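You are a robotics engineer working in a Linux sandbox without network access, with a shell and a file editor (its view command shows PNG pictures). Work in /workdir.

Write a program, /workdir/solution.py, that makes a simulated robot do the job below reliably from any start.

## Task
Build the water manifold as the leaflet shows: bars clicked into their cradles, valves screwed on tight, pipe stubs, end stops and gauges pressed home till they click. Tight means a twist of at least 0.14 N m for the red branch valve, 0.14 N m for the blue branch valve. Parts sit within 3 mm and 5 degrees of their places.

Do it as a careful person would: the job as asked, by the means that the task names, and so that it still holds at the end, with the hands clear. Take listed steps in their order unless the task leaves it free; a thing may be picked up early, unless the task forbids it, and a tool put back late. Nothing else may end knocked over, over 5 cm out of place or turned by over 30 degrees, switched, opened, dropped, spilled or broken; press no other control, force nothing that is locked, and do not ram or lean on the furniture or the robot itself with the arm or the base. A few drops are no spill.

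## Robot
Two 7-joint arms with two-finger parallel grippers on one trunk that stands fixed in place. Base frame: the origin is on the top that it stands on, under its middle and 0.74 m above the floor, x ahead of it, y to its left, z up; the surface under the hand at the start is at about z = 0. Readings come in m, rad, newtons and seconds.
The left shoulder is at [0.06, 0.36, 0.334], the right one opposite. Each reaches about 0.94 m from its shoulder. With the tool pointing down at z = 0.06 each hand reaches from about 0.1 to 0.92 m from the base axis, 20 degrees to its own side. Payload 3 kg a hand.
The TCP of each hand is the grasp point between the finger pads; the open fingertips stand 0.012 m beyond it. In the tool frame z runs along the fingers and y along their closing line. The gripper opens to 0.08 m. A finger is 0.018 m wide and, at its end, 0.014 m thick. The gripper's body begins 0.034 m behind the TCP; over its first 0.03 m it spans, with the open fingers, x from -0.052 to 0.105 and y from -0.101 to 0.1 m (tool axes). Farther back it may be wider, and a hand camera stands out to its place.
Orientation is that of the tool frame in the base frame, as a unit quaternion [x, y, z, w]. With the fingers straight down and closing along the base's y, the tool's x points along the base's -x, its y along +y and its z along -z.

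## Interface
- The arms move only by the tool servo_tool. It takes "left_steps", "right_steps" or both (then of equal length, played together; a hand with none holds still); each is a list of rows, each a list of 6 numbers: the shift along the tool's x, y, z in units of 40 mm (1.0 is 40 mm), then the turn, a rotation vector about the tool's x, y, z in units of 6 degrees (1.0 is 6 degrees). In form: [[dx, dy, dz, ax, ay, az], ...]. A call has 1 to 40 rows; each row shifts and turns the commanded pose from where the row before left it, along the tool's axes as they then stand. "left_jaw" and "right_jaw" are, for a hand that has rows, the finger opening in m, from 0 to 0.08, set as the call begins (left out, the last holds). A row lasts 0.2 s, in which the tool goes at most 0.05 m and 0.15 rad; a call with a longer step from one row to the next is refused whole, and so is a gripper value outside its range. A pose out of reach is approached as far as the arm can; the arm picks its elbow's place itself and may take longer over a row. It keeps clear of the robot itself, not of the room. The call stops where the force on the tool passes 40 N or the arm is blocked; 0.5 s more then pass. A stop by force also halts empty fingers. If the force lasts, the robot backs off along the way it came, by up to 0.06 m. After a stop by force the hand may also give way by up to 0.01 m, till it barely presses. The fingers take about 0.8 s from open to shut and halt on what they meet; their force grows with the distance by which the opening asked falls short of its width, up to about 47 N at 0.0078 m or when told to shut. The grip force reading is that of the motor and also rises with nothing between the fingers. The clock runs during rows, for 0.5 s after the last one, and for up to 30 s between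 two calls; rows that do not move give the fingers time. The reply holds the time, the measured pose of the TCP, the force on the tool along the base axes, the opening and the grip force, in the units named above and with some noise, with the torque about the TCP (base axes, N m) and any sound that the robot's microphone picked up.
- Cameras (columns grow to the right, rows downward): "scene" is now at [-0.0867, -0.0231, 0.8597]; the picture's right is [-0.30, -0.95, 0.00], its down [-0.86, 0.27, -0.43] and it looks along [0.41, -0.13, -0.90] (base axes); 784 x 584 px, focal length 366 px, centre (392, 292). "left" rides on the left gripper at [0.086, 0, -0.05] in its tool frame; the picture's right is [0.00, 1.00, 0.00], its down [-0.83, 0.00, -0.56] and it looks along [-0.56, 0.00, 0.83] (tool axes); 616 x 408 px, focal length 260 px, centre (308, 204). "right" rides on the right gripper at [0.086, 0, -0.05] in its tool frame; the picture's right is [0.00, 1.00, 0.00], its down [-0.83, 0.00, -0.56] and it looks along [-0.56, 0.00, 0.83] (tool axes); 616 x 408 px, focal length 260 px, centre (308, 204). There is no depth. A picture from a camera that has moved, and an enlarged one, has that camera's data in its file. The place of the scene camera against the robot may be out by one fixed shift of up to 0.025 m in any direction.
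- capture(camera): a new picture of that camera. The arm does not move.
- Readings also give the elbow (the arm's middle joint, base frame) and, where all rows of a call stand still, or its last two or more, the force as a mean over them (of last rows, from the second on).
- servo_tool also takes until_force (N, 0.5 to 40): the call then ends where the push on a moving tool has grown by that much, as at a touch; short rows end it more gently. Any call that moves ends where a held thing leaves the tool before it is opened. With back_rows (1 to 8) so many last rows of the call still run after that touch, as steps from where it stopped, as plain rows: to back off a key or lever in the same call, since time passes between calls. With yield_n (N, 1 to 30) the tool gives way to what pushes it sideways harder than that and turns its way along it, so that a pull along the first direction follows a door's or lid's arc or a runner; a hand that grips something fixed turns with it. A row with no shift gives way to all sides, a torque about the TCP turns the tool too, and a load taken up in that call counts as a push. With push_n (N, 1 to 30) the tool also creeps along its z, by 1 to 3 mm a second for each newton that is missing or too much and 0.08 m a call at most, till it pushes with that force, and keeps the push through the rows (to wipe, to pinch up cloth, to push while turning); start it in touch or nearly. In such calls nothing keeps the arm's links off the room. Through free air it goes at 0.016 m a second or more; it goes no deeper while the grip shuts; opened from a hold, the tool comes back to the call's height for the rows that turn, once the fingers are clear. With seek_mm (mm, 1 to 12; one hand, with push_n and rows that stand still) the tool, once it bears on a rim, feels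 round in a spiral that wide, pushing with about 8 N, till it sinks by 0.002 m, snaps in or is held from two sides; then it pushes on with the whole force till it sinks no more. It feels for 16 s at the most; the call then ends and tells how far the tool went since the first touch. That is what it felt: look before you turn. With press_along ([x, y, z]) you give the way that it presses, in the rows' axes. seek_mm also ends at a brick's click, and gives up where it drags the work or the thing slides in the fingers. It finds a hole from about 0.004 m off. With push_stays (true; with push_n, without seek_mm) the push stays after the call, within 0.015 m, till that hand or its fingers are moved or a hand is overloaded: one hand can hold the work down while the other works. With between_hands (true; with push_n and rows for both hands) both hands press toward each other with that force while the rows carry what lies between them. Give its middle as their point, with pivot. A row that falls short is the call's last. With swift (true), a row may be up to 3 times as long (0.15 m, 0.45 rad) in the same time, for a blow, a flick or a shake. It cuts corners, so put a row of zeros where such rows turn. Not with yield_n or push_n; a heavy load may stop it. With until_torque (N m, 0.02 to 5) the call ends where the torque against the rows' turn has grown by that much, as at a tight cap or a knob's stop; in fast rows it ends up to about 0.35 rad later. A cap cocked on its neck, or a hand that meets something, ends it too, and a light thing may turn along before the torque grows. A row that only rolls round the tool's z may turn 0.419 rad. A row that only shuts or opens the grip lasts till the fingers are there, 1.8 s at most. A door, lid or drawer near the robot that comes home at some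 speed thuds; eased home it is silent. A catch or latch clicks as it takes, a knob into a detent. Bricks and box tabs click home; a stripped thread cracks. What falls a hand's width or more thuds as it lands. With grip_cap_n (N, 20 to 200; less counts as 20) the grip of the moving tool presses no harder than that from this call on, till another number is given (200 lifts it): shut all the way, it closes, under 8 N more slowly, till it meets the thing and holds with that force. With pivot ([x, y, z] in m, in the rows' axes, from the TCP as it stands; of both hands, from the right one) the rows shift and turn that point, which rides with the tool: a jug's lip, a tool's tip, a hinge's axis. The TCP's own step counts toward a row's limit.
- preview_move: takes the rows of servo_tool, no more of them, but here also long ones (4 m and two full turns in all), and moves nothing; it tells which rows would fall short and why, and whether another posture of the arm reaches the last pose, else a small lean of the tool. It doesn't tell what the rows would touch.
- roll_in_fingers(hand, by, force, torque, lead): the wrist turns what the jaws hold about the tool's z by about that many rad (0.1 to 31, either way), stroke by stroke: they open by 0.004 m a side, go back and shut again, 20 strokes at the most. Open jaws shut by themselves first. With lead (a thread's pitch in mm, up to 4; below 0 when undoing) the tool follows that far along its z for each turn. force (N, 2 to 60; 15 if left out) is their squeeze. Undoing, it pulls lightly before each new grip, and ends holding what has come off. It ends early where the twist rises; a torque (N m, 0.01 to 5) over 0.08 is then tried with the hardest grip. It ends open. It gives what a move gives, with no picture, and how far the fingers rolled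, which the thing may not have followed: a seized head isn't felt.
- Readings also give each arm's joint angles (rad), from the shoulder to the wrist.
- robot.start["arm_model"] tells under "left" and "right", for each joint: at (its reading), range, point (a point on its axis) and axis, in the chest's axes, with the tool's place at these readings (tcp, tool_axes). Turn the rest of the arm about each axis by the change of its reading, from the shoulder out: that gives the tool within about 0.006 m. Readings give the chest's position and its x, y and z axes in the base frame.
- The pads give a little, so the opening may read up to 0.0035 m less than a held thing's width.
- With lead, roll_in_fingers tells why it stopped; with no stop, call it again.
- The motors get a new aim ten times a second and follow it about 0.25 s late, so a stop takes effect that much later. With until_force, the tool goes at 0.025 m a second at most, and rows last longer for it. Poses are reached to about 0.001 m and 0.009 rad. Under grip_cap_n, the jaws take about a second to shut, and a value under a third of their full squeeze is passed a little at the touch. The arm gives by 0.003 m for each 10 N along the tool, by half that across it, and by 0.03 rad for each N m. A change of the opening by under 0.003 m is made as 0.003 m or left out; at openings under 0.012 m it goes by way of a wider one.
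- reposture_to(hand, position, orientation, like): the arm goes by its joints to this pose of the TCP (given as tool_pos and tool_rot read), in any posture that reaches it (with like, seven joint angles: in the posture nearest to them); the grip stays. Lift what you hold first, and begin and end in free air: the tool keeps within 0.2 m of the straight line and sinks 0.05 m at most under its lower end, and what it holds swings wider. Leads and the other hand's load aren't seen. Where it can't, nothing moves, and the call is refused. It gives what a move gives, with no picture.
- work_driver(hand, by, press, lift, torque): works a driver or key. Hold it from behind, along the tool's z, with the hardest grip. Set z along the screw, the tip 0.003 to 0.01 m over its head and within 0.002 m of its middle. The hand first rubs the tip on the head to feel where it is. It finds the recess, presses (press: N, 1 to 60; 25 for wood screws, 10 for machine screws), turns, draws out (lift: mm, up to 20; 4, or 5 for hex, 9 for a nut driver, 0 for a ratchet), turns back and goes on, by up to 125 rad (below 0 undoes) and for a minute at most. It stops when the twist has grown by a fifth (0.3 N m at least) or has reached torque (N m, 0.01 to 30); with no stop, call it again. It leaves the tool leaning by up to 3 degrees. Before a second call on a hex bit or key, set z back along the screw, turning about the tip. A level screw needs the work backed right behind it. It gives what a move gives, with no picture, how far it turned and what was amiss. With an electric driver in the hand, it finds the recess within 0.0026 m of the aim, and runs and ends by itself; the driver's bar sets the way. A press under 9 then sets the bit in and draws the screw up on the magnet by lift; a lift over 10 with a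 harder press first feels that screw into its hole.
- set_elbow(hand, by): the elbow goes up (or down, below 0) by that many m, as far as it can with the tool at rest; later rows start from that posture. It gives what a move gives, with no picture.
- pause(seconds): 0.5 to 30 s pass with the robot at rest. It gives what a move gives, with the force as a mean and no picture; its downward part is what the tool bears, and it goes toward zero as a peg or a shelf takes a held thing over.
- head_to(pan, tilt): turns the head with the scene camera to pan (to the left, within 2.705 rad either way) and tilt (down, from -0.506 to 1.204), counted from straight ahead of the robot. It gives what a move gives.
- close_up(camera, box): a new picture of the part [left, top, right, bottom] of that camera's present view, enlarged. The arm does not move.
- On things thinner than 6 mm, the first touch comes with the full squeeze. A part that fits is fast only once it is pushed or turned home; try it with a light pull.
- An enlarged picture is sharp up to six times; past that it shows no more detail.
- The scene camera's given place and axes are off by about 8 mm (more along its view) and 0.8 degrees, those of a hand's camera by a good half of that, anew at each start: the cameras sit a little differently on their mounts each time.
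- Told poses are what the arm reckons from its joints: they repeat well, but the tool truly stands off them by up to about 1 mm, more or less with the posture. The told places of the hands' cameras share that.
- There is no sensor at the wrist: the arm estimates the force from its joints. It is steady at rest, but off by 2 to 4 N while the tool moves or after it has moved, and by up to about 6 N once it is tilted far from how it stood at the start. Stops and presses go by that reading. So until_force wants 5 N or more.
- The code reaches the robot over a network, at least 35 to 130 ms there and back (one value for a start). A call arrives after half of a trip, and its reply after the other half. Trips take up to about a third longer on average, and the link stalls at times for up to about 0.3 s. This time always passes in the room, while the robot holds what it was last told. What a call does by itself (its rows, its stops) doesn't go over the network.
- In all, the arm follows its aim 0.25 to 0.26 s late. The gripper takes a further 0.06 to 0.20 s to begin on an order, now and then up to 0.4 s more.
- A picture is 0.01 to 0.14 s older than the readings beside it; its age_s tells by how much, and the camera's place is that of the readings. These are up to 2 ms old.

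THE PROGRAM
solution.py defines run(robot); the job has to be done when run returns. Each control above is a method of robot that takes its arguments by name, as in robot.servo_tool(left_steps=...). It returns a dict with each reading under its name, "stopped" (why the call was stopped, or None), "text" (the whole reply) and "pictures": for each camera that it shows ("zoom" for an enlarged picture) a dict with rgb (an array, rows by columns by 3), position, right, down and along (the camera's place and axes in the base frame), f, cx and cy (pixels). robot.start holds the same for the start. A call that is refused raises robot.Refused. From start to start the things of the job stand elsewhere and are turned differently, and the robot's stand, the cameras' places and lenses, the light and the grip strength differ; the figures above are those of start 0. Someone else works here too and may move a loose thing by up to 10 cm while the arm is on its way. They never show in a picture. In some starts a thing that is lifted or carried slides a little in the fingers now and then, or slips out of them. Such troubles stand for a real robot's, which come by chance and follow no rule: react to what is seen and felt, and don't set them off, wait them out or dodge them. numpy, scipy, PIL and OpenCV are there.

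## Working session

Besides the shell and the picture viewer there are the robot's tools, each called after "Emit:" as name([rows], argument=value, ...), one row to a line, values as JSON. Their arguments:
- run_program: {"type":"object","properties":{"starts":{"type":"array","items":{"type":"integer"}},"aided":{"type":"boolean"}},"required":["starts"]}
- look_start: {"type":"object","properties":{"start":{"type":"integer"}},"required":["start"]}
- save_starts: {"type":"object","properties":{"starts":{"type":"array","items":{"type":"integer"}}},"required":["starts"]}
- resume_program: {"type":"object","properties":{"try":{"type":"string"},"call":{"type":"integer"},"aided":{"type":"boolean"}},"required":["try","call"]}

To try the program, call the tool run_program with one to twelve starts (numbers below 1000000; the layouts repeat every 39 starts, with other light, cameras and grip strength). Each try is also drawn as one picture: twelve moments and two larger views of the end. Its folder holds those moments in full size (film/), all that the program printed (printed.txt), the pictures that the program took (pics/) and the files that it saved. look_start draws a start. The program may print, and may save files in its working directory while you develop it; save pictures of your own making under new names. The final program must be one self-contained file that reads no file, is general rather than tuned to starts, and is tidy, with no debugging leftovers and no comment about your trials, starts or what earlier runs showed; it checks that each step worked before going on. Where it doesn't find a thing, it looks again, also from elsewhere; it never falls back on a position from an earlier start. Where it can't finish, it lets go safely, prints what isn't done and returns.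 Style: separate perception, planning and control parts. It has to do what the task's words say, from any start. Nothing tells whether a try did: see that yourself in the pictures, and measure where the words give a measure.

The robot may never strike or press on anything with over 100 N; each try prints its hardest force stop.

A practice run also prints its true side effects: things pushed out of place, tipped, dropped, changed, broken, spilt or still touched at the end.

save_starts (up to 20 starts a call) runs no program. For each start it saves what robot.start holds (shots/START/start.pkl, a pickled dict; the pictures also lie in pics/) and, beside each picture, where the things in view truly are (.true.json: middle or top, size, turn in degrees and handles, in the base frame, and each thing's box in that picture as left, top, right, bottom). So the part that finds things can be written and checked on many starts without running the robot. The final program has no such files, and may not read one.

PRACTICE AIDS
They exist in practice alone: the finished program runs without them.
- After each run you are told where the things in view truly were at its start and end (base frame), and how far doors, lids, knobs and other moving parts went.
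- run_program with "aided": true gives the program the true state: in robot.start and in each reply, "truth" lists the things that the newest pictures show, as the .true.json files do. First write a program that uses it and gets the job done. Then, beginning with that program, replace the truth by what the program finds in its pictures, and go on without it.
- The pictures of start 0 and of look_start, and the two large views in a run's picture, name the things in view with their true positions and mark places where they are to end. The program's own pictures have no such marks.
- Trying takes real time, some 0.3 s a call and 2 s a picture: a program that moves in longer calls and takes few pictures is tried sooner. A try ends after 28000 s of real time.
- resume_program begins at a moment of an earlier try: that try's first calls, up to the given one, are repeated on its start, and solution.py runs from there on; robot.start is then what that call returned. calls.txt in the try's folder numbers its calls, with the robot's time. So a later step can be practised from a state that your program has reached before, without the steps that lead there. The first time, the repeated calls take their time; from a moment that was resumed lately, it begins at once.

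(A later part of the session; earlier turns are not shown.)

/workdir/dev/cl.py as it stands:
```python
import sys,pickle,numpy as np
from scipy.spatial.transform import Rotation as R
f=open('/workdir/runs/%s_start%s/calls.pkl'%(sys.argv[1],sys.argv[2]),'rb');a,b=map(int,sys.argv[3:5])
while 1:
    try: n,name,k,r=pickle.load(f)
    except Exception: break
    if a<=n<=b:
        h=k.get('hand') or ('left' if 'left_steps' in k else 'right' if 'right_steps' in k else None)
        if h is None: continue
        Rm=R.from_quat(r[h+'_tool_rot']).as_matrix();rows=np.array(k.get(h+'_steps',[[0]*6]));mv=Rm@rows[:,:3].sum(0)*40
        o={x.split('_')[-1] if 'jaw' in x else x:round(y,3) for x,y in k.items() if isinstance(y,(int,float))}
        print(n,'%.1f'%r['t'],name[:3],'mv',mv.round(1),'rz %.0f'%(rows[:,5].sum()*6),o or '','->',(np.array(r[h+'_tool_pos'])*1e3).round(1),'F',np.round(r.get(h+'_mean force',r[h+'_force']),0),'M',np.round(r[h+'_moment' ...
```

Emit:
run_program(starts=[21,7,23,24,25,27,28,29,34,35])

```text
start 21: the program ran to its end; ended at 2114 s after 1395 calls; force stops 0; side effects: none; picture: runs/034_start21/film.png
truly, at the start (base frame, m): hot manifold bar middle [0.173, 0.589, 0.02], turned -59.0 degrees; red branch valve middle [0.46, 0.261, 0.014], turned -57.0 degrees; long red pipe stub middle [0.41, 0.627, 0.055], turned -108.0 degrees; pressure gauge middle [0.474, 0.428, 0.02], turned 37.0 degrees; red branch valve middle [0.297, 0.551, 0.029], turned -122.0 degrees; short red pipe stub middle [0.391, 0.57, 0.04], turned -108.0 degrees; end stop middle [0.473, 0.525, 0.013], turned -81.0 degrees; red branch valve middle [0.341, 0.727, 0.014], turned 38.0 degrees; short red pipe stub middle [0.372, 0.513, 0.04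], turned -108.0 degrees; end stop middle [0.503, 0.62, 0.013], turned -169.0 degrees; cold manifold bar middle [0.232, -0.058, 0.02], turned -98.0 degrees; blue branch valve middle [0.142, 0.167, 0.014], turned -104.0 degrees; short blue pipe stub middle [0.413, 0.048, 0.04], turned -90.0 degrees; end stop middle [0.494, 0.147, 0.013], turned -90.0 degrees; blue branch valve middle [0.526, -0.189, 0.014], turned -161.0 degrees; short blue pipe stub middle [0.413, -0.012, 0.04], turned -90.0 degrees
truly, at the end (base frame, m): hot manifold bar middle [0.268, 0.25, 0.04], turned -90.0 degrees; red branch valve middle [0.46, 0.261, 0.014], turned -57.0 degrees; long red pipe stub middle [0.41, 0.627, 0.055], turned -108.0 degrees; pressure gauge middle [0.474, 0.428, 0.02], turned 37.0 degrees; short red pipe stub middle [0.391, 0.57, 0.04], turned -108.0 degrees; end stop middle [0.473, 0.525, 0.013], turned -81.0 degrees; red branch valve middle [0.341, 0.727, 0.014], turned 38.0 degrees; short red pipe stub middle [0.372, 0.513, 0.04], turned -108.0 degrees; end stop middle [0.503, 0.62, 0.013], turned -169.0 degrees; cold manifold bar middle [0.362, 0.25, 0.04], turned -90.0 degrees; blue branch valve middle [0.358, 0.171, 0.077], turned -100.0 degrees; short blue pipe stub middle [0.413, 0.048, 0.04], turned -90.0 degrees; end stop middle [0.494, 0.147, 0.013], turned -90.0 degrees; blue branch valve middle [0.358, 0.252, 0.077], turned -116.0 degrees; short blue pipe stub middle [0.413, -0.012, 0.04], turned -90.0 degrees; end stop middle [0.594, 0.023, 0.013], turned -53.0 degrees
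Not done: blue valve

start 7: the program ran to its end; ended at 1589 s after 1175 calls; force stops 1, the hardest at 42 N; side effects: none; picture: runs/034_start7/film.png
truly, at the start (base frame, m): hot manifold bar middle [0.155, 0.073, 0.02], turned -98.0 degrees; red branch valve middle [0.495, -0.049, 0.014], turned 102.0 degrees; long red pipe stub middle [0.382, 0.142, 0.055], turned -76.0 degrees; pressure gauge middle [0.296, -0.023, 0.02], turned 92.0 degrees; red branch valve middle [0.294, 0.067, 0.029], turned -94.0 degrees; short red pipe stub middle [0.396, 0.084, 0.04], turned -76.0 degrees; end stop middle [0.355, -0.066, 0.013], turned -80.0 degrees; red branch valve middle [0.546, 0.087, 0.014], turned -141.0 degrees; short red pipe stub middle [0.41, 0.026, 0.04], turned -76.0 degrees; end stop middle [0.481, 0.181, 0.013], turned -102.0 degrees; cold manifold bar middle [0.098, -0.57, 0.014], turned 133.0 degrees; blue branch valve middle [0.378, -0.435, 0.014], turned 111.0 degrees; short blue pipe stub middle [0.381, -0.516, 0.04], turned -74.0 degrees; end stop middle [0.499, -0.477, 0.013], turned -116.0 degrees; blue branch valve middle [0.277, -0.588, 0.014], turned -5.0 degrees; short blue pipe stub middle [0.398, -0.574, 0.04], turned -74.0 degrees
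truly, at the end (base frame, m): hot manifold bar middle [0.268, -0.25, 0.04], turned -90.0 degrees; red branch valve middle [0.264, -0.249, 0.077], turned -106.0 degrees; long red pipe stub middle [0.382, 0.142, 0.055], turned -76.0 degrees; pressure gauge middle [0.296, -0.023, 0.02], turned 92.0 degrees; red branch valve middle [0.264, -0.331, 0.077], turned -80.0 degrees; short red pipe stub middle [0.396, 0.084, 0.04], turned -76.0 degrees; end stop middle [0.355, -0.066, 0.013], turned -80.0 degrees; red branch valve middle [0.265, -0.172, 0.077], turned -64.0 degrees; short red pipe stub middle [0.41, 0.026, 0.04], turned -76.0 degrees; end stop middle [0.481, 0.181, 0.013], turned -102.0 degrees; cold manifold bar middle [0.362, -0.25, 0.04], turned 90.0 degrees; blue branch valve middle [0.378, -0.435, 0.014], turned 111.0 degrees; short blue pipe stub middle [0.381, -0.516, 0.04], turned -74.0 degrees; end stop middle [0.499, -0.477, 0.013], turned -116.0 degrees; blue branch valve middle [0.277, -0.588, 0.014], turned -5.0 degrees; short blue pipe stub middle [0.398, -0.574, 0.04], turned -74.0 degrees
The manifold is built.

start 23: the program ran to its end; ended at 1453 s after 1111 calls; force stops 1, the hardest at 40 N; side effects: none; picture: runs/034_start23/film.png
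truly, at the start (base frame, m): hot manifold bar middle [0.16, 0.166, 0.02], turned -91.0 degrees; red branch valve middle [0.484, 0.002, 0.014], turned -162.0 degrees; long red pipe stub middle [0.402, 0.243, 0.055], turned -92.0 degrees; pressure gauge middle [0.385, 0.053, 0.02], turned 15.0 degrees; red branch valve middle [0.222, 0.121, 0.029], turned -115.0 degrees; short red pipe stub middle [0.401, 0.183, 0.04], turned -92.0 degrees; end stop middle [0.461, 0.132, 0.013], turned -68.0 degrees; red branch valve middle [0.301, 0.199, 0.014], turned -163.0 degrees; short red pipe stub middle [0.399, 0.124, 0.04], turned -92.0 degrees; end stop middle [0.577, 0.131, 0.013], turned -124.0 degrees; cold manifold bar middle [0.113, -0.555, 0.014], turned 166.0 degrees; blue branch valve middle [0.196, -0.198, 0.014], turned 174.0 degrees; short blue pipe stub middle [0.388, -0.374, 0.04], turned -91.0 degrees; end stop middle [0.468, -0.401, 0.013], turned -77.0 degrees; blue branch valve middle [0.296, -0.426, 0.029], turned -84.0 degrees; short blue pipe stub middle [0.387, -0.434, 0.04], turned -91.0 degrees
truly, at the end (base frame, m): hot manifold bar middle [0.268, -0.15, 0.04], turned -90.0 degrees; red branch valve middle [0.265, -0.072, 0.077], turned -63.0 degrees; long red pipe stub middle [0.402, 0.243, 0.055], turned -92.0 degrees; pressure gauge middle [0.385, 0.053, 0.02], turned 15.0 degrees; red branch valve middle [0.264, -0.228, 0.077], turned -114.0 degrees; short red pipe stub middle [0.401, 0.183, 0.04], turned -92.0 degrees; end stop middle [0.461, 0.132, 0.013], turned -68.0 degrees; red branch valve middle [0.264, -0.149, 0.077], turned -104.0 degrees; short red pipe stub middle [0.399, 0.124, 0.04], turned -92.0 degrees; end stop middle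 [0.577, 0.131, 0.013], turned -124.0 degrees; cold manifold bar middle [0.362, -0.15, 0.04], turned -90.0 degrees; blue branch valve middle [0.196, -0.198, 0.014], turned 174.0 degrees; short blue pipe stub middle [0.388, -0.374, 0.04], turned -91.0 degrees; end stop middle [0.468, -0.401, 0.013], turned -77.0 degrees; blue branch valve middle [0.296, -0.426, 0.029], turned -84.0 degrees; short blue pipe stub middle [0.387, -0.434, 0.04], turned -91.0 degrees
The manifold is built.

start 24: the program ran to its end; ended at 2603 s after 1424 calls; force stops 0; side effects: none; picture: runs/034_start24/film.png
truly, at the start (base frame, m): hot manifold bar middle [0.146, 0.008, 0.02], turned -123.0 degrees; red branch valve middle [0.168, -0.208, 0.014], turned 105.0 degrees; long red pipe stub middle [0.286, 0.112, 0.055], turned -101.0 degrees; pressure gauge middle [0.386, 0.018, 0.02], turned -168.0 degrees; red branch valve middle [0.624, -0.012, 0.014], turned 67.0 degrees; short red pipe stub middle [0.275, 0.053, 0.04], turned -101.0 degrees; end stop middle [0.464, 0.027, 0.013], turned -59.0 degrees; red branch valve middle [0.211, 0.213, 0.014], turned 3.0 degrees; short red pipe stub middle [0.264, -0.005, 0.04], turned -101.0 degrees; end stop middle [0.341, 0.204, 0.013], turned -125.0 degrees; blue branch valve middle [0.417, -0.41, 0.014], turned -76.0 degrees; short blue pipe stub middle [0.398, -0.502, 0.04], turned -79.0 degrees; end stop middle [0.483, -0.4, 0.013], turned -109.0 degrees; blue branch valve middle [0.29, -0.706, 0.014], turned -2.0 degrees; short blue pipe stub middle [0.409, -0.561, 0.04], turned -79.0 degrees; end stop middle [0.485, -0.497, 0.013], turned -91.0 degrees
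truly, at the end (base frame, m): hot manifold bar middle [0.268, -0.25, 0.04], turned -90.0 degrees; red branch valve middle [0.168, -0.208, 0.014], turned 105.0 degrees; long red pipe stub middle [0.286, 0.112, 0.055], turned -101.0 degrees; pressure gauge middle [0.386, 0.018, 0.02], turned -168.0 degrees; red branch valve middle [0.624, -0.012, 0.014], turned 67.0 degrees; short red pipe stub middle [0.275, 0.053, 0.04], turned -101.0 degrees; end stop middle [0.464, 0.027, 0.013], turned -59.0 degrees; red branch valve middle [0.211, 0.213, 0.014], turned 3.0 degrees; short red pipe stub middle [0.264, -0.005, 0.04], turned -101.0 degrees; end stop middle [0.341, 0.204, 0.013], turned -125.0 degrees; cold manifold bar middle [0.362, -0.25, 0.04], turned -90.0 degrees; blue branch valve middle [0.417, -0.41, 0.014], turned -76.0 degrees; short blue pipe stub middle [0.398, -0.502, 0.04], turned -79.0 degrees; end stop middle [0.483, -0.4, 0.013], turned -109.0 degrees; blue branch valve middle [0.29, -0.706, 0.014], turned -2.0 degrees; short blue pipe stub middle [0.409, -0.561, 0.04], turned -79.0 degrees
CRASH RuntimeError('dev guard')
Not done: blue valve, blue valve, blue valve

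start 25: the program ran to its end; ended at 1704 s after 1239 calls; force stops 1, the hardest at 43 N; side effects: none; picture: runs/034_start25/film.png
truly, at the start (base frame, m): hot manifold bar middle [0.12, 0.015, 0.02], turned -100.0 degrees; red branch valve middle [0.498, -0.041, 0.014], turned 76.0 degrees; long red pipe stub middle [0.419, 0.156, 0.055], turned -103.0 degrees; pressure gauge middle [0.285, -0.018, 0.02], turned 96.0 degrees; red branch valve middle [0.315, 0.062, 0.029], turned -65.0 degrees; short red pipe stub middle [0.405, 0.097, 0.04], turned -103.0 degrees; end stop middle [0.565, 0.063, 0.013], turned -106.0 degrees; red branch valve middle [0.298, 0.195, 0.014], turned -41.0 degrees; short red pipe stub middle [0.391, 0.039, 0.04], turned -103.0 degrees; end stop middle [0.512, 0.026, 0.013], turned -86.0 degrees; blue branch valve middle [0.479, -0.314, 0.014], turned -17.0 degrees; short blue pipe stub middle [0.414, -0.525, 0.04], turned -89.0 degrees; end stop middle [0.492, -0.532, 0.013], turned -67.0 degrees; blue branch valve middle [0.298, -0.63, 0.014], turned 132.0 degrees; short blue pipe stub middle [0.415, -0.585, 0.04], turned -89.0 degrees; end stop middle [0.553, -0.563, 0.013], turned -79.0 degrees
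truly, at the end (base frame, m): hot manifold bar middle [0.268, -0.25, 0.04], turned -90.0 degrees; red branch valve middle [0.498, -0.041, 0.014], turned 76.0 degrees; long red pipe stub middle [0.419, 0.156, 0.055], turned -103.0 degrees; pressure gauge middle [0.285, -0.018, 0.02], turned 96.0 degrees; red branch valve middle [0.315, 0.062, 0.029], turned -65.0 degrees; short red pipe stub middle [0.405, 0.097, 0.04], turned -103.0 degrees; end stop middle [0.565, 0.063, 0.013], turned -106.0 degrees; red branch valve middle [0.298, 0.195, 0.014], turned -41.0 degrees; short red pipe stub middle [0.391, 0.039, 0.04], turned -103.0 degrees; end stop middle [0.512, 0.026, 0.013], turned -86.0 degrees; cold manifold bar middle [0.362, -0.25, 0.04], turned -90.0 degrees; blue branch valve middle [0.359, -0.172, 0.077], turned -52.0 degrees; short blue pipe stub middle [0.414, -0.525, 0.04], turned -89.0 degrees; end stop middle [0.492, -0.532, 0.013], turned -67.0 degrees; blue branch valve middle [0.359, -0.328, 0.077], turned -124.0 degrees; short blue pipe stub middle [0.415, -0.585, 0.04], turned -89.0 degrees
The manifold is built.

start 27: the program ran to its end; ended at 1297 s after 972 calls; force stops 0; side effects: none; picture: runs/034_start27/film.png
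truly, at the start (base frame, m): hot manifold bar middle [0.201, 0.079, 0.02], turned -73.0 degrees; red branch valve middle [0.169, -0.144, 0.014], turned -95.0 degrees; long red pipe stub middle [0.36, 0.084, 0.055], turned -62.0 degrees; pressure gauge middle [0.501, -0.201, 0.02], turned -43.0 degrees; red branch valve middle [0.292, 0.063, 0.029], turned -92.0 degrees; short red pipe stub middle [0.388, 0.031, 0.04], turned -62.0 degrees; end stop middle [0.539, 0.004, 0.013], turned -53.0 degrees; red branch valve middle [0.282, 0.183, 0.014], turned -93.0 degrees; short red pipe stub middle [0.416, -0.022, 0.04], turned -62.0 degrees; end stop middle [0.356, 0.161, 0.013], turned -100.0 degrees; blue branch valve middle [0.507, -0.41, 0.014], turned -31.0 degrees; short blue pipe stub middle [0.331, -0.468, 0.04], turned -81.0 degrees; end stop middle [0.507, -0.515, 0.013], turned -126.0 degrees; blue branch valve middle [0.467, -0.639, 0.014], turned -64.0 degrees; short blue pipe stub middle [0.34, -0.527, 0.04], turned -81.0 degrees; end stop middle [0.404, -0.61, 0.013], turned -93.0 degrees
truly, at the end (base frame, m): hot manifold bar middle [0.268, -0.25, 0.04], turned -90.0 degrees; red branch valve middle [0.265, -0.172, 0.077], turned -60.0 degrees; long red pipe stub middle [0.36, 0.084, 0.055], turned -62.0 degrees; pressure gauge middle [0.501, -0.201, 0.02], turned -43.0 degrees; red branch valve middle [0.264, -0.329, 0.077], turned -98.0 degrees; short red pipe stub middle [0.388, 0.031, 0.04], turned -62.0 degrees; end stop middle [0.539, 0.004, 0.013], turned -53.0 degrees; red branch valve middle [0.264, -0.249, 0.077], turned -104.0 degrees; short red pipe stub middle [0.416, -0.022, 0.04], turned -62.0 degrees; end stop middle [0.356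, 0.161, 0.013], turned -100.0 degrees; cold manifold bar middle [0.362, -0.25, 0.04], turned -90.0 degrees; blue branch valve middle [0.507, -0.41, 0.014], turned -31.0 degrees; short blue pipe stub middle [0.331, -0.468, 0.04], turned -81.0 degrees; end stop middle [0.507, -0.515, 0.013], turned -126.0 degrees; blue branch valve middle [0.467, -0.639, 0.014], turned -64.0 degrees; short blue pipe stub middle [0.34, -0.527, 0.04], turned -81.0 degrees
The manifold is built.

start 28: the program ran to its end; ended at 1490 s after 1124 calls; force stops 0; side effects: none; picture: runs/034_start28/film.png
truly, at the start (base frame, m): hot manifold bar middle [0.205, 0.08, 0.02], turned -75.0 degrees; red branch valve middle [0.109, -0.118, 0.014], turned -159.0 degrees; long red pipe stub middle [0.411, 0.16, 0.055], turned -86.0 degrees; pressure gauge middle [0.513, -0.079, 0.02], turned -82.0 degrees; red branch valve middle [0.318, 0.078, 0.014], turned 18.0 degrees; short red pipe stub middle [0.414, 0.1, 0.04], turned -86.0 degrees; end stop middle [0.501, -0.014, 0.013], turned -77.0 degrees; red branch valve middle [0.341, 0.21, 0.014], turned 73.0 degrees; short red pipe stub middle [0.418, 0.04, 0.04], turned -86.0 degrees; end stop middle [0.496, 0.092, 0.013], turned -70.0 degrees; cold manifold bar middle [0.196, -0.525, 0.014], turned -170.0 degrees; blue branch valve middle [0.495, -0.339, 0.014], turned 0.0 degrees; short blue pipe stub middle [0.419, -0.522, 0.04], turned -91.0 degrees; end stop middle [0.413, -0.449, 0.013], turned -118.0 degrees; blue branch valve middle [0.559, -0.524, 0.014], turned 141.0 degrees; short blue pipe stub middle [0.418, -0.582, 0.04], turned -91.0 degrees
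truly, at the end (base frame, m): hot manifold bar middle [0.268, -0.25, 0.04], turned -90.0 degrees; red branch valve middle [0.264, -0.25, 0.077], turned -91.0 degrees; long red pipe stub middle [0.411, 0.16, 0.055], turned -86.0 degrees; pressure gauge middle [0.513, -0.079, 0.02], turned -82.0 degrees; red branch valve middle [0.264, -0.172, 0.077], turned -64.0 degrees; short red pipe stub middle [0.414, 0.1, 0.04], turned -86.0 degrees; end stop middle [0.501, -0.014, 0.013], turned -77.0 degrees; red branch valve middle [0.264, -0.33, 0.077], turned -91.0 degrees; short red pipe stub middle [0.418, 0.04, 0.04], turned -86.0 degrees; end stop middle [0.496, 0.092, 0.013], turned -70.0 degrees; cold manifold bar middle [0.362, -0.25, 0.04], turned -90.0 degrees; blue branch valve middle [0.495, -0.339, 0.014], turned 0.0 degrees; short blue pipe stub middle [0.419, -0.522, 0.04], turned -91.0 degrees; end stop middle [0.413, -0.449, 0.013], turned -118.0 degrees; blue branch valve middle [0.559, -0.524, 0.014], turned 141.0 degrees; short blue pipe stub middle [0.418, -0.582, 0.04], turned -91.0 degrees
The manifold is built.

start 29: the program ran to its end; ended at 1397 s after 1011 calls; force stops 0; side effects: none; picture: runs/034_start29/film.png
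truly, at the start (base frame, m): hot manifold bar middle [0.189, 0.064, 0.02], turned -109.0 degrees; red branch valve middle [0.481, -0.017, 0.014], turned -87.0 degrees; long red pipe stub middle [0.41, 0.11, 0.055], turned -87.0 degrees; pressure gauge middle [0.151, -0.216, 0.02], turned -50.0 degrees; red branch valve middle [0.329, -0.029, 0.014], turned -155.0 degrees; short red pipe stub middle [0.412, 0.05, 0.04], turned -87.0 degrees; end stop middle [0.487, 0.074, 0.013], turned -86.0 degrees; red branch valve middle [0.371, 0.231, 0.014], turned -149.0 degrees; short red pipe stub middle [0.415, -0.01, 0.04], turned -87.0 degrees; end stop middle [0.512, 0.119, 0.013], turned -69.0 degrees; cold manifold bar middle [0.073, -0.567, 0.014], turned -143.0 degrees; blue branch valve middle [0.459, -0.27, 0.014], turned -100.0 degrees; short blue pipe stub middle [0.364, -0.466, 0.04], turned -112.0 degrees; end stop middle [0.439, -0.412, 0.013], turned -109.0 degrees; blue branch valve middle [0.33, -0.723, 0.014], turned -128.0 degrees; short blue pipe stub middle [0.341, -0.521, 0.04], turned -112.0 degrees
truly, at the end (base frame, m): hot manifold bar middle [0.268, -0.25, 0.04], turned -90.0 degrees; red branch valve middle [0.264, -0.249, 0.077], turned -106.0 degrees; long red pipe stub middle [0.41, 0.11, 0.055], turned -87.0 degrees; pressure gauge middle [0.151, -0.216, 0.02], turned -50.0 degrees; red branch valve middle [0.265, -0.328, 0.077], turned -116.0 degrees; short red pipe stub middle [0.412, 0.05, 0.04], turned -87.0 degrees; end stop middle [0.487, 0.074, 0.013], turned -86.0 degrees; red branch valve middle [0.264, -0.172, 0.077], turned -63.0 degrees; short red pipe stub middle [0.415, -0.01, 0.04], turned -87.0 degrees; end stop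 middle [0.512, 0.119, 0.013], turned -69.0 degrees; cold manifold bar middle [0.362, -0.25, 0.04], turned -90.0 degrees; blue branch valve middle [0.459, -0.27, 0.014], turned -100.0 degrees; short blue pipe stub middle [0.364, -0.466, 0.04], turned -112.0 degrees; end stop middle [0.439, -0.412, 0.013], turned -109.0 degrees; blue branch valve middle [0.33, -0.723, 0.014], turned -128.0 degrees; short blue pipe stub middle [0.341, -0.521, 0.04], turned -112.0 degrees
The manifold is built.

start 34: the program ran to its end; ended at 1576 s after 1157 calls; force stops 1, the hardest at 41 N; side effects: none; picture: runs/034_start34/film.png
truly, at the start (base frame, m): red branch valve middle [0.47, 0.323, 0.014], turned -83.0 degrees; long red pipe stub middle [0.333, 0.673, 0.055], turned -114.0 degrees; pressure gauge middle [0.331, 0.421, 0.02], turned -5.0 degrees; red branch valve middle [0.285, 0.486, 0.029], turned -51.0 degrees; short red pipe stub middle [0.309, 0.619, 0.04], turned -114.0 degrees; end stop middle [0.516, 0.482, 0.013], turned -129.0 degrees; red branch valve middle [0.441, 0.737, 0.014], turned -130.0 degrees; short red pipe stub middle [0.284, 0.564, 0.04], turned -114.0 degrees; end stop middle [0.418, 0.614, 0.013], turned -117.0 degrees; cold manifold bar middle [0.115, 0.006, 0.014], turned 105.0 degrees; blue branch valve middle [0.475, 0.134, 0.014], turned -94.0 degrees; short blue pipe stub middle [0.293, -0.011, 0.04], turned -72.0 degrees; end stop middle [0.514, 0.003, 0.013], turned -67.0 degrees; blue branch valve middle [0.539, -0.083, 0.014], turned 93.0 degrees; short blue pipe stub middle [0.311, -0.068, 0.04], turned -72.0 degrees; end stop middle [0.395, 0.015, 0.013], turned -55.0 degrees
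truly, at the end (base frame, m): hot manifold bar middle [0.268, 0.25, 0.04], turned -90.0 degrees; red branch valve middle [0.264, 0.25, 0.077], turned -97.0 degrees; pressure gauge middle [0.331, 0.421, 0.02], turned -5.0 degrees; red branch valve middle [0.264, 0.17, 0.077], turned -90.0 degrees; end stop middle [0.516, 0.482, 0.013], turned -129.0 degrees; red branch valve middle [0.264, 0.329, 0.077], turned -69.0 degrees; cold manifold bar middle [0.362, 0.25, 0.04], turned -90.0 degrees; blue branch valve middle [0.475, 0.134, 0.014], turned -94.0 degrees; short blue pipe stub middle [0.293, -0.011, 0.04], turned -72.0 degrees; end stop middle [0.514, 0.003, 0.013], turned -67.0 degrees; blue branch valve middle [0.539, -0.083, 0.014], turned 93.0 degrees; short blue pipe stub middle [0.311, -0.068, 0.04], turned -72.0 degrees; end stop middle [0.395, 0.015, 0.013], turned -55.0 degrees; blue branch valve middle [0.243, -0.231, 0.014], turned 138.0 degrees; long blue pipe stub middle [0.33, -0.125, 0.055], turned -72.0 degrees; pressure gauge middle [0.453, -0.209, 0.02], turned 136.0 degrees
The manifold is built.

start 35: the program ran to its end; ended at 1704 s after 1148 calls; force stops 0; side effects: none; picture: runs/034_start35/film.png
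truly, at the start (base frame, m): hot manifold bar middle [0.117, 0.053, 0.02], turned -90.0 degrees; red branch valve middle [0.461, -0.09, 0.014], turned 85.0 degrees; long red pipe stub middle [0.366, 0.089, 0.055], turned -81.0 degrees; pressure gauge middle [0.287, -0.08, 0.02], turned -75.0 degrees; red branch valve middle [0.284, 0.034, 0.029], turned -62.0 degrees; short red pipe stub middle [0.375, 0.029, 0.04], turned -81.0 degrees; end stop middle [0.461, 0.038, 0.013], turned -92.0 degrees; red branch valve middle [0.199, 0.116, 0.014], turned -91.0 degrees; short red pipe stub middle [0.385, -0.03, 0.04], turned -81.0 degrees; end stop middle [0.46, 0.197, 0.013], turned -115.0 degrees; blue branch valve middle [0.12, -0.222, 0.014], turned -117.0 degrees; short blue pipe stub middle [0.404, -0.463, 0.04], turned -94.0 degrees; end stop middle [0.472, -0.4, 0.013], turned -75.0 degrees; blue branch valve middle [0.278, -0.752, 0.014], turned -82.0 degrees; short blue pipe stub middle [0.4, -0.523, 0.04], turned -94.0 degrees; end stop middle [0.563, -0.474, 0.013], turned -99.0 degrees
truly, at the end (base frame, m): hot manifold bar middle [0.268, -0.25, 0.04], turned -90.0 degrees; red branch valve middle [0.265, -0.172, 0.077], turned -61.0 degrees; long red pipe stub middle [0.366, 0.089, 0.055], turned -81.0 degrees; pressure gauge middle [0.287, -0.08, 0.02], turned -75.0 degrees; red branch valve middle [0.264, -0.329, 0.077], turned -99.0 degrees; short red pipe stub middle [0.375, 0.029, 0.04], turned -81.0 degrees; end stop middle [0.461, 0.038, 0.013], turned -92.0 degrees; red branch valve middle [0.264, -0.249, 0.077], turned -105.0 degrees; short red pipe stub middle [0.385, -0.03, 0.04], turned -81.0 degrees; end stop middle [0.46, 0.197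, 0.013], turned -115.0 degrees; cold manifold bar middle [0.362, -0.25, 0.04], turned 90.0 degrees; blue branch valve middle [0.12, -0.222, 0.014], turned -117.0 degrees; short blue pipe stub middle [0.404, -0.463, 0.04], turned -94.0 degrees; end stop middle [0.472, -0.4, 0.013], turned -75.0 degrees; blue branch valve middle [0.278, -0.752, 0.014], turned -82.0 degrees; short blue pipe stub middle [0.4, -0.523, 0.04], turned -94.0 degrees
The manifold is built.
```

```bash
cd /workdir; for s in 21 7 23 25 27 28 29 34 35; do echo "== $s"; grep -E "  valve |screwed|FINAL|POP|RECLICK|SETBACK|UNDO|END|pop" runs/034_start$s/log.txt | sed -E 's/^ *[0-9.]+ #[0-9]+ +//; s/valve ([0-9.]+) \[([^]]*), ([-0-9.]+)\] \[0.0, 0.0, ([-0-9.]+)\]/v(z\3 \4)/; s/valve ([0-9.]+) \[([^]]*), ([-0-9.]+)\] \[-?0.0, -?0.0, ([-0-9.]+)\]/v(z\3 \4)/; s/servo None heard pop.*/pop/; /FINAL/d' | tr '\n' ' ' | cut -c1-900; echo; done
```

```text
== 21
pop v(z6.6 32.3) v(z6.5 -23.4) v(z6.7 -5.2) v(z6.6 -5.8) screwed True 3.17 v(z1.3 -9.1) pop POP 0 6 8.5 v(z5.8 -101.9) v(z5.9 -6.1) v(z6.0 -6.8) v(z5.9 -23.3) screwed True 3.06 v(z0.4 -27.3) pop POP 1 10 12.4 RECLICK side True END ['blue valve'] real 2407 cpu 458 

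== 7
v(z6.1 51.1) v(z6.2 -28.5) v(z6.1 -21.3) v(z6.0 7.8) screwed True 3.28 v(z0.5 -1.4) pop POP 1 11 15.3 RECLICK stud0 True v(z0.9 2.1) pop POP 1 11 12.6 RECLICK stud80 True v(z0.7 5.6) pop POP 1 11 13.3 RECLICK end False RECLICK stud0 True v(z6.2 -101.6) v(z6.1 -21.8) v(z6.5 -22.0) v(z6.3 -0.5) screwed True 3.06 v(z0.9 -14.9) pop POP 1 8 10.5 RECLICK side True v(z6.3 26.3) v(z5.9 -17.8) v(z6.0 -0.4) screwed True 3.06 v(z0.7 26.4) pop POP 1 11 14.1 RECLICK side True END [] real 1876 cpu 139 

== 23
pop pop pop v(z4.5 40.3) v(z4.5 -14.4) v(z4.7 -21.7) v(z4.5 -22.4) screwed True 3.17 v(z-0.7 -23.1) pop POP 1 8 10.6 RECLICK stud0 True v(z-0.8 -23.3) pop POP 1 6 9.9 RECLICK stud80 True v(z-1.0 -23.1) pop POP 1 6 10.0 RECLICK end False RECLICK stud0 True v(z4.3 -127.3) v(z4.7 -22.3) v(z4.5 -0.4) screwed True 3.22 v(z-0.5 -12.8) pop POP 1 7 12.7 RECLICK side True v(z4.5 30.7) v(z3.9 -19.3) v(z4.4 0.6) screwed True 3.06 v(z-0.9 29.9) pop POP 1 10 12.5 RECLICK side True END [] real 1640 cpu 117 

== 25
SETBACK right the fingers missed the blue bar w 0.033 SETBACK right the blue bar slipped out of the fingers w 0.0 v(z6.5 48.1) v(z6.3 8.5) v(z6.1 -23.6) v(z6.4 -23.4) screwed True 3.33 v(z0.9 -32.6) pop POP 1 9 11.8 RECLICK stud0 True v(z0.9 -33.0) pop POP 1 8 11.0 RECLICK stud80 True v(z1.1 -32.4) pop POP 1 9 10.9 RECLICK end False RECLICK stud0 True SETBACK right the right arm was stopped: stopped (right hand): the held thing left the tool; the commanded pose is now the measured one w 0.0 v(z6.0 -116.1) v(z6.3 3.1) v(z6.3 0.2) screwed True 3.06 v(z1.0 -0.5) pop POP 1 8 10.2 RECLICK side True v(z4.9 37.0) v(z4.8 -16.4) v(z4.9 0.1) screwed True 3.06 v(z-0.2 37.3) pop POP 1 7 9.9 RECLICK side True END [] real 1975 cpu 151 

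== 27
v(z6.4 42.6) v(z6.8 -19.0) v(z6.5 -19.1) v(z6.4 6.8) screwed True 3.17 v(z1.4 -7.3) POP 0 13 16.9 v(z6.5 -99.2) v(z6.6 -22.4) v(z6.5 -0.3) screwed True 3.17 v(z1.2 -13.1) pop POP 1 7 10.7 RECLICK side True v(z6.1 31.7) v(z5.8 -18.5) v(z5.8 -0.2) screwed True 3.0 v(z0.8 31.4) pop POP 1 11 13.5 RECLICK side True END [] real 1510 cpu 106 

== 28
SETBACK right something is in the way to the blue bar w 0.041 SETBACK left something is in the way to the red valve w 0.0381 v(z6.1 40.2) v(z6.1 -6.9) v(z6.0 -21.5) v(z5.9 7.2) screwed True 3.11 v(z0.6 -1.6) POP 0 13 17.9 v(z6.2 -90.7) v(z6.0 -22.1) v(z6.1 -22.3) v(z6.0 -0.1) screwed True 3.17 v(z0.6 -0.5) pop POP 1 8 12.8 RECLICK side True v(z5.8 29.0) v(z5.5 -20.0) v(z5.6 0.2) screwed True 2.94 v(z0.5 27.6) POP 0 13 26.4 END [] real 1833 cpu 186 

== 29
v(z5.3 46.2) v(z5.4 -6.5) v(z5.0 -22.6) v(z5.3 -19.0) screwed True 3.11 v(z0.0 -27.6) POP 0 13 18.9 v(z5.0 -99.5) v(z5.4 -21.4) v(z5.3 0.9) screwed True 3.22 v(z-0.1 -15.5) pop POP 1 7 11.3 RECLICK side True v(z5.1 26.9) v(z4.8 -17.2) v(z4.9 0.3) screwed True 3.06 v(z-0.1 27.3) pop POP 1 11 14.1 RECLICK side True END [] real 1670 cpu 123 

== 34
v(z6.4 40.0) v(z6.6 -0.5) screwed True 3.06 v(z1.4 -0.0) pop POP 1 13 13.4 RECLICK stud0 True v(z1.1 -0.3) pop POP 1 13 12.8 RECLICK stud80 True v(z1.4 -0.1) pop POP 1 13 12.9 RECLICK end False RECLICK stud0 True v(z6.6 -96.5) v(z6.8 -9.1) v(z6.7 -0.7) screwed True 3.06 v(z1.7 -7.5) pop POP 1 10 10.7 RECLICK side True v(z6.2 20.3) v(z6.2 -8.0) v(z6.3 -8.6) v(z6.1 -7.9) screwed True 3.0 v(z1.4 19.8) POP 0 13 18.6 END [] real 1876 cpu 143 

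== 35
SETBACK right the fingers missed the blue bar w 0.0329 SETBACK right the red bar slipped out of the fingers w 0.0 v(z6.3 45.7) v(z6.1 -12.4) v(z6.4 -23.2) v(z6.3 8.3) screwed True 3.17 v(z1.1 -10.3) POP 0 13 17.8 v(z6.5 -95.9) v(z6.4 -22.1) v(z6.4 0.6) screwed True 3.06 v(z1.1 -13.8) pop POP 1 9 13.3 RECLICK side True SETBACK left the red valve slipped out of the fingers w 0.0 SETBACK left the left arm was stopped: stopped (left hand): the held thing left the tool; the commanded pose is now the measured one w 0.0 v(z6.3 28.1) v(z6.0 -14.5) v(z5.9 -1.3) screwed True 3.0 v(z0.8 30.7) pop POP 1 13 15.5 RECLICK side True END [] real 2057 cpu 204 
```

```bash
cd /workdir && grep -E "PLAN|SETBACK|LOOK|approach None|update" runs/034_start24/log.txt | cut -c1-200 | sed -n 1,32p
```

```text
 120.9 #121 PLAN blue bar 5s right carry blue bar [150.9, -615.3, 14.0] w 20.0 lean [44.0, 46.0] to [440.7, -785.7, 44.8] cost 8.1
 178.8 #143   update new [('blue short stub', [419.7, -620.8, 40.0], np.float64(1.0)), ('blue long stub', [408.7, -561.9, 55.0], np.float64(1.0))] gone [('blue long stub', [419.7, -620.8, 55.0]), ('bl
 189.1 #150 PLAN blue bar 3s right mount blue bar [438.9, -783.2, 20.0] w 28.0 lean [0.0, 0.0] to [362.8, -250.6, 38.0] cost 3.6
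 196.8 #155   update new [('blue long stub', [419.7, -620.8, 55.0], np.float64(1.0)), ('blue short stub', [408.7, -561.9, 40.0], np.float64(1.0))] gone [('blue short stub', [419.7, -620.8, 40.0]), ('b
 239.9 #190 PLAN red bar 4s left mount red bar [146.9, 6.7, 20.0] w 28.0 lean [0.0, 0.0] to [268.2, -250.5, 38.0] cost 3.9
 331.7 #256 PLAN blue valve 5s right carry blue valve [290.6, -706.5, 14.0] w 24.5 lean [28.0, 62.0] to [183.8, -821.1, 59.4] cost 10.3
 353.5 #267   update new [('end stop', [299.8, -711.2, 12.4], np.float64(0.0))] gone [('blue valve', [291.6, -707.2, 14.0])]
 353.5 #267   approach None
 353.5 #267 LOOK_OVER [291.6, -707.2, 14.0]
 363.4 #275   update new [('blue valve', [290.1, -706.5, 14.0], np.float64(0.0))] gone [('end stop', [303.9, -711.7, 12.4])]
 363.4 #275 PLAN blue valve 4s right carry blue valve [290.1, -706.5, 14.0] w 24.5 lean [28.0, 62.0] to [183.8, -821.1, 59.4] cost 12.8
 377.5 #281   update new [] gone [('blue valve', [292.1, -707.2, 14.0])]
 377.5 #281   approach None
 377.5 #281 LOOK_OVER [292.1, -707.2, 14.0]
 387.4 #289   update new [('blue valve', [289.5, -706.5, 14.0], np.float64(0.0))] gone []
 387.4 #289 PLAN blue valve 4s right carry blue valve [289.5, -706.5, 14.0] w 24.5 lean [28.0, 62.0] to [183.8, -821.1, 59.4] cost 15.8
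 401.5 #295   update new [] gone [('blue valve', [291.9, -706.9, 14.0])]
 401.5 #295   approach None
 401.5 #295 LOOK_OVER [291.9, -706.9, 14.0]
 411.3 #303   update new [('blue valve', [289.9, -706.7, 14.0], np.float64(0.0))] gone []
 411.3 #303 PLAN blue valve 5s right carry blue valve [289.9, -706.7, 14.0] w 24.5 lean [28.0, 62.0] to [183.8, -821.1, 59.4] cost 18.8
 425.6 #309   update new [('end stop', [297.7, -710.5, 12.4], np.float64(0.0))] gone [('blue valve', [291.9, -707.2, 14.0])]
 425.6 #309   approach None
 425.6 #309 LOOK_OVER [291.9, -707.2, 14.0]
 435.4 #317   update new [('blue valve', [289.7, -706.9, 14.0], np.float64(0.0))] gone [('end stop', [296.9, -711.7, 12.4])]
 435.4 #317 PLAN blue valve 4s right carry blue valve [289.7, -706.9, 14.0] w 24.5 lean [28.0, 62.0] to [183.8, -821.1, 59.4] cost 21.9
 449.7 #323   update new [] gone [('blue valve', [291.9, -707.2, 14.0])]
 449.7 #323   approach None
 449.7 #323 LOOK_OVER [291.9, -707.2, 14.0]
 460.1 #331   update new [('blue valve', [290.3, -707.0, 14.0], np.float64(0.0))] gone []
 460.1 #331 PLAN blue valve 5s right carry blue valve [290.3, -707.0, 14.0] w 24.5 lean [28.0, 62.0] to [183.8, -821.1, 59.4] cost 24.8
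 474.5 #337   update new [('end stop', [294.4, -708.8, 12.4], np.float64(0.0))] gone [('blue valve', [292.0, -706.9, 14.0])]
```

```bash
cd /workdir && grep -n "  valve " runs/034_start23/log.txt | cut -c1-90 | head -12; python3 dev/cl.py 034 23 $(grep "  valve " runs/034_start23/log.txt | sed -n 1p | sed -E 's/.*#([0-9]+).*/\1/') $(grep "  valve " runs/034_start23/log.txt | sed -n 3p | sed -E 's/.*#([0-9]+).*/\1/') | cut -c1-150
```

```text
62: 413.0 #318   valve 0.76 [-0.3, 0.1, 4.5] [0.0, 0.0, 40.3]
63: 434.5 #336   valve 0.74 [-0.3, 0.2, 4.5] [0.0, 0.0, -14.4]
64: 455.0 #354   valve 0.74 [-0.6, 0.3, 4.7] [0.0, 0.0, -21.7]
65: 476.4 #372   valve 0.76 [-0.4, 0.2, 4.5] [0.0, 0.0, -22.4]
68: 594.9 #468   valve 0.77 [-0.7, 0.3, -0.7] [0.0, 0.0, -23.1]
78: 659.0 #518   valve 0.76 [-0.8, 0.0, -0.8] [0.0, 0.0, -23.3]
88: 716.6 #561   valve 0.76 [-0.9, 0.2, -1.0] [0.0, 0.0, -23.1]
120: 910.1 #692   valve 0.76 [-0.3, 0.5, 4.3] [-0.0, -0.0, -127.3]
121: 934.6 #710   valve 0.77 [-0.7, 0.6, 4.7] [0.0, 0.0, -22.3]
122: 955.4 #728   valve 0.76 [-0.8, 0.8, 4.5] [0.0, 0.0, -0.4]
125:1075.7 #826   valve 0.76 [-0.8, 0.3, -0.5] [0.0, 0.0, -12.8]
157:1248.2 #947   valve 0.76 [-0.5, 0.5, 4.5] [0.0, 0.0, 30.7]
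319 414.5 ser mv [0. 0. 0.] rz 50  -> [ 266.9 -229.2  159.7] F [-1. -1.  2.] M [ 0.04 -0.27 -0.01] w37.8  
320 417.1 ser mv [  0.3  -0.1 -50. ] rz 0 {'until_force': 9} -> [ 267.8 -229.3  109.7] F [1. 0. 1.] M [-0.06 -0.05  0.15] w37.8  
321 418.2 ser mv [-0. -0.  0.] rz 0  -> [ 267.8 -229.4  110.1] F [1. 0. 1.] M [-0.06 -0.05  0.15] w37.8  
322 419.5 ser mv [0. 0. 0.] rz 0 {'grip_cap_n': 28, 'jaw': 0.0} -> [ 267.7 -229.5  110.1] F [1. 0. 1.] M [-0.05 -0.03  0.15] w23.9  
323 420.7 ser mv [-0.1 -0.1 -0. ] rz -20  -> [ 268.  -229.5  110.1] F [0. 0. 2.] M [-0.05 -0.16 -0.15] w24.8  
324 422.2 ser mv [-0.  -0.   4.5] rz 0  -> [ 268.1 -229.6  114. ] F [0. 0. 0.] M [-0.06 -0.14  0.05] w24.8  
325 424.6 ser mv [0. 0. 0.] rz 60  -> [ 267.2 -229.6  114.4] F [-1. -1.  0.] M [ 0.03 -0.18 -0.01] w24.8  
326 426.3 ser mv [ 0.  -0.  -4.5] rz 0  -> [ 268.  -229.5  110.3] F [-2. -0.  2.] M [ 0.02 -0.19  0.08] w24.8  
327 427.2 ser mv [0. 0. 0.] rz 0 {'grip_cap_n': 200, 'jaw': 0.036} -> [ 268.  -229.6  110.3] F [-1. -1.  2.] M [ 0.02 -0.23  0.07] w35.7  
328 428.7 ser mv [-0.2  0.  50. ] rz 0  -> [ 268.1 -229.2  160.1] F [ 1. -1.  1.] M [ 0.12 -0.03 -0.17] w35.7  
329 430.1 ser mv [0. 0. 0.] rz 90  -> [ 267.8 -229.3  159.6] F [ 2. -1.  1.] M [0.03 0.03 0.08] w35.7  
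333 433.4 ser mv [0. 0. 0.] rz -180  -> [ 267.4 -228.9  159.4] F [-1. -0.  1.] M [-0.09 -0.21 -0.04] w35.7  
337 435.7 ser mv [0. 0. 0.] rz 44  -> [ 268.6 -229.7  160.5] F [-1. -1. -0.] M [ 0.08 -0.14 -0.06] w35.7  
338 438.3 ser mv [ -0.   0. -50.] rz 0 {'until_force': 9} -> [ 267.6 -229.7  109.1] F [ 0. -2.  2.] M [ 0.17 -0.18  0.1 ] w35.7  
339 439.4 ser mv [-0. -0. -0.] rz 0  -> [ 267.6 -229.8  109.5] F [ 0. -2.  2.] M [ 0.17 -0.18  0.1 ] w35.7  
340 440.8 ser mv [0. 0. 0.] rz 0 {'grip_cap_n': 28, 'jaw': 0.0} -> [ 267.7 -229.6  109.5] F [ 0. -2.  2.] M [ 0.16 -0.2   0.11] w24.8  
341 442.4 ser mv [0.  0.2 0. ] rz -20  -> [ 268.1 -229.6  109.5] F [ 1. -2.  2.] M [-0.08 -0.22 -0.19] w22.9  
342 443.9 ser mv [-0.  -0.   4.5] rz 0  -> [ 268.1 -229.6  114.2] F [-1. -1.  1.] M [ 0.02 -0.15 -0.07] w22.9  
343 444.7 ser mv [0. 0. 0.] rz 6  -> [ 267.8 -229.1  114.3] F [-0. -0.  1.] M [ 0.   -0.07 -0.05] w22.9  
344 446.2 ser mv [ 0.   0.  -4.5] rz 0  -> [ 268.  -229.5  109.9] F [ 1. -3. -1.] M [-0.14 -0.09 -0.06] w22.9  
345 447.1 ser mv [0. 0. 0.] rz 0 {'grip_cap_n': 200, 'jaw': 0.036} -> [ 268.  -229.5  109.8] F [-0. -0.  1.] M [-0.12 -0.1  -0.05] w35.9  
346 448.7 ser mv [-0.1 -0.  50. ] rz 0  -> [ 268.1 -229.2  160.2] F [-2. -1.  1.] M [ 0.04 -0.26 -0.1 ] w35.9  
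347 450.6 ser mv [0. 0. 0.] rz 150  -> [ 268.  -229.3  160.1] F [-0.  0.  0.] M [-0.16 -0.06 -0.03] w35.9  
351 454.0 ser mv [0. 0. 0.] rz -180  -> [ 268.  -229.2  159.8] F [ 0. -1.  2.] M [ 0.12 -0.03  0.  ] w35.9  
```

```bash
cd /workdir && python3 dev/cl.py 034 23 $(grep "  valve " runs/034_start23/log.txt | sed -n 9p | sed -E 's/.*#([0-9]+).*/\1/') $(grep "  valve " runs/034_start23/log.txt | sed -n 10p | sed -E 's/.*#([0-9]+).*/\1/') | cut -c1-150; echo; python3 dev/cl.py 034 34 $(grep "  valve " runs/034_start34/log.txt | sed -n 1p | sed -E 's/.*#([0-9]+).*/\1/') $(grep "  valve " runs/034_start34/log.txt | sed -n 2p | sed -E 's/.*#([0-9]+).*/\1/') | cut -c1-150
```

```text
711 936.1 ser mv [0. 0. 0.] rz 57  -> [ 268.1 -150.2  160. ] F [ 1. -1.  1.] M [ 0.17 -0.19  0.04] w35.9  
712 938.7 ser mv [  0.4  -0.3 -50. ] rz -0 {'until_force': 9} -> [ 268.3 -149.7  109.8] F [-1.  0.  1.] M [ 0.04 -0.16  0.08] w35.9  
713 939.8 ser mv [ 0. -0. -0.] rz -0  -> [ 268.3 -149.6  110. ] F [-1.  0.  1.] M [ 0.04 -0.16  0.09] w35.9  
714 941.6 ser mv [0. 0. 0.] rz 0 {'grip_cap_n': 28, 'jaw': 0.0} -> [ 268.3 -149.6  110. ] F [-1.  0.  1.] M [ 0.05 -0.17  0.08] w24.8  
715 942.8 ser mv [0. 0. 0.] rz -20  -> [ 268.4 -149.5  110. ] F [-0. -0. -1.] M [-0.04 -0.2   0.01] w24.8  
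716 944.3 ser mv [-0.   0.   4.5] rz 0  -> [ 268.4 -149.8  113.8] F [-0. -1. -2.] M [ 0.11 -0.21 -0.09] w24.8  
717 945.1 ser mv [0. 0. 0.] rz -2  -> [ 268.3 -149.6  114.3] F [-0. -1. -2.] M [ 0.01 -0.19 -0.03] w24.8  
718 946.6 ser mv [ 0.  -0.  -4.5] rz 0  -> [ 268.3 -149.9  109.8] F [0. 0. 0.] M [-0.09 -0.12  0.03] w24.8  
719 947.6 ser mv [0. 0. 0.] rz 0 {'grip_cap_n': 200, 'jaw': 0.036} -> [ 268.3 -149.9  109.8] F [ 0. -0.  0.] M [-0.11 -0.1   0.04] w35.7  
720 949.1 ser mv [-0.2  0.1 50. ] rz 0  -> [ 268.4 -150.5  159.4] F [-1. -0.  1.] M [ 0.03 -0.23 -0.05] w35.7  
721 951.0 ser mv [0. 0. 0.] rz 145  -> [ 268.2 -150.6  159.6] F [ 0. -3.  0.] M [ 0.24 -0.02 -0.02] w35.7  
725 954.4 ser mv [0. 0. 0.] rz -180  -> [ 268.9 -150.   159.1] F [-1. -1.  0.] M [ 0.06 -0.33  0.  ] w35.7  

315 424.7 ser mv [0. 0. 0.] rz 55  -> [267.5 170.  160.6] F [0. 2. 1.] M [-0.24  0.04 -0.11] w36.0  
316 427.3 ser mv [  0.3   0.1 -50. ] rz 0 {'until_force': 9} -> [268.2 170.5 109.9] F [-1.  0.  2.] M [-0.01 -0.08  0.07] w36.0  
317 428.4 ser mv [0. 0. 0.] rz 0  -> [268.3 170.4 110.1] F [-1.  1.  2.] M [-0.03 -0.11  0.06] w36.0  
318 429.6 ser mv [0. 0. 0.] rz 0 {'grip_cap_n': 28, 'jaw': 0.0} -> [268.3 170.4 110. ] F [-1.  1.  2.] M [-0.03 -0.08  0.07] w24.7  
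319 430.7 ser mv [0. 0. 0.] rz -20  -> [268.4 170.5 110. ] F [ 0. -1.  1.] M [ 0.17  0.   -0.09] w24.7  
320 432.3 ser mv [0.  0.  4.5] rz 0  -> [268.6 170.5 113.8] F [ 0.  1. -2.] M [-0.06  0.11 -0.16] w24.7  
321 434.6 ser mv [0. 0. 0.] rz 60  -> [268.8 170.2 114. ] F [ 0.  1. -2.] M [-0.01 -0.04 -0.09] w24.7  
322 436.1 ser mv [-0.   0.  -4.5] rz 0  -> [268.7 170.1 110.4] F [-0. -1.  2.] M [ 0.03 -0.03  0.07] w24.7  
323 437.1 ser mv [0. 0. 0.] rz 0 {'grip_cap_n': 200, 'jaw': 0.036} -> [268.7 170.1 110.4] F [-0.  1.  2.] M [ 0.01 -0.05  0.04] w35.7  
324 438.7 ser mv [ 0.1 -0.  50. ] rz 0  -> [268.4 169.7 160.2] F [0. 0. 0.] M [-0.04 -0.01 -0.23] w35.7  
325 440.0 ser mv [0. 0. 0.] rz 85  -> [268.9 169.9 160.1] F [-0.  1.  2.] M [-0.09  0.06 -0.06] w35.7  
329 443.4 ser mv [0. 0. 0.] rz -180  -> [268.4 170.2 160.2] F [1. 1. 1.] M [-0.02  0.15 -0.24] w35.7  
```

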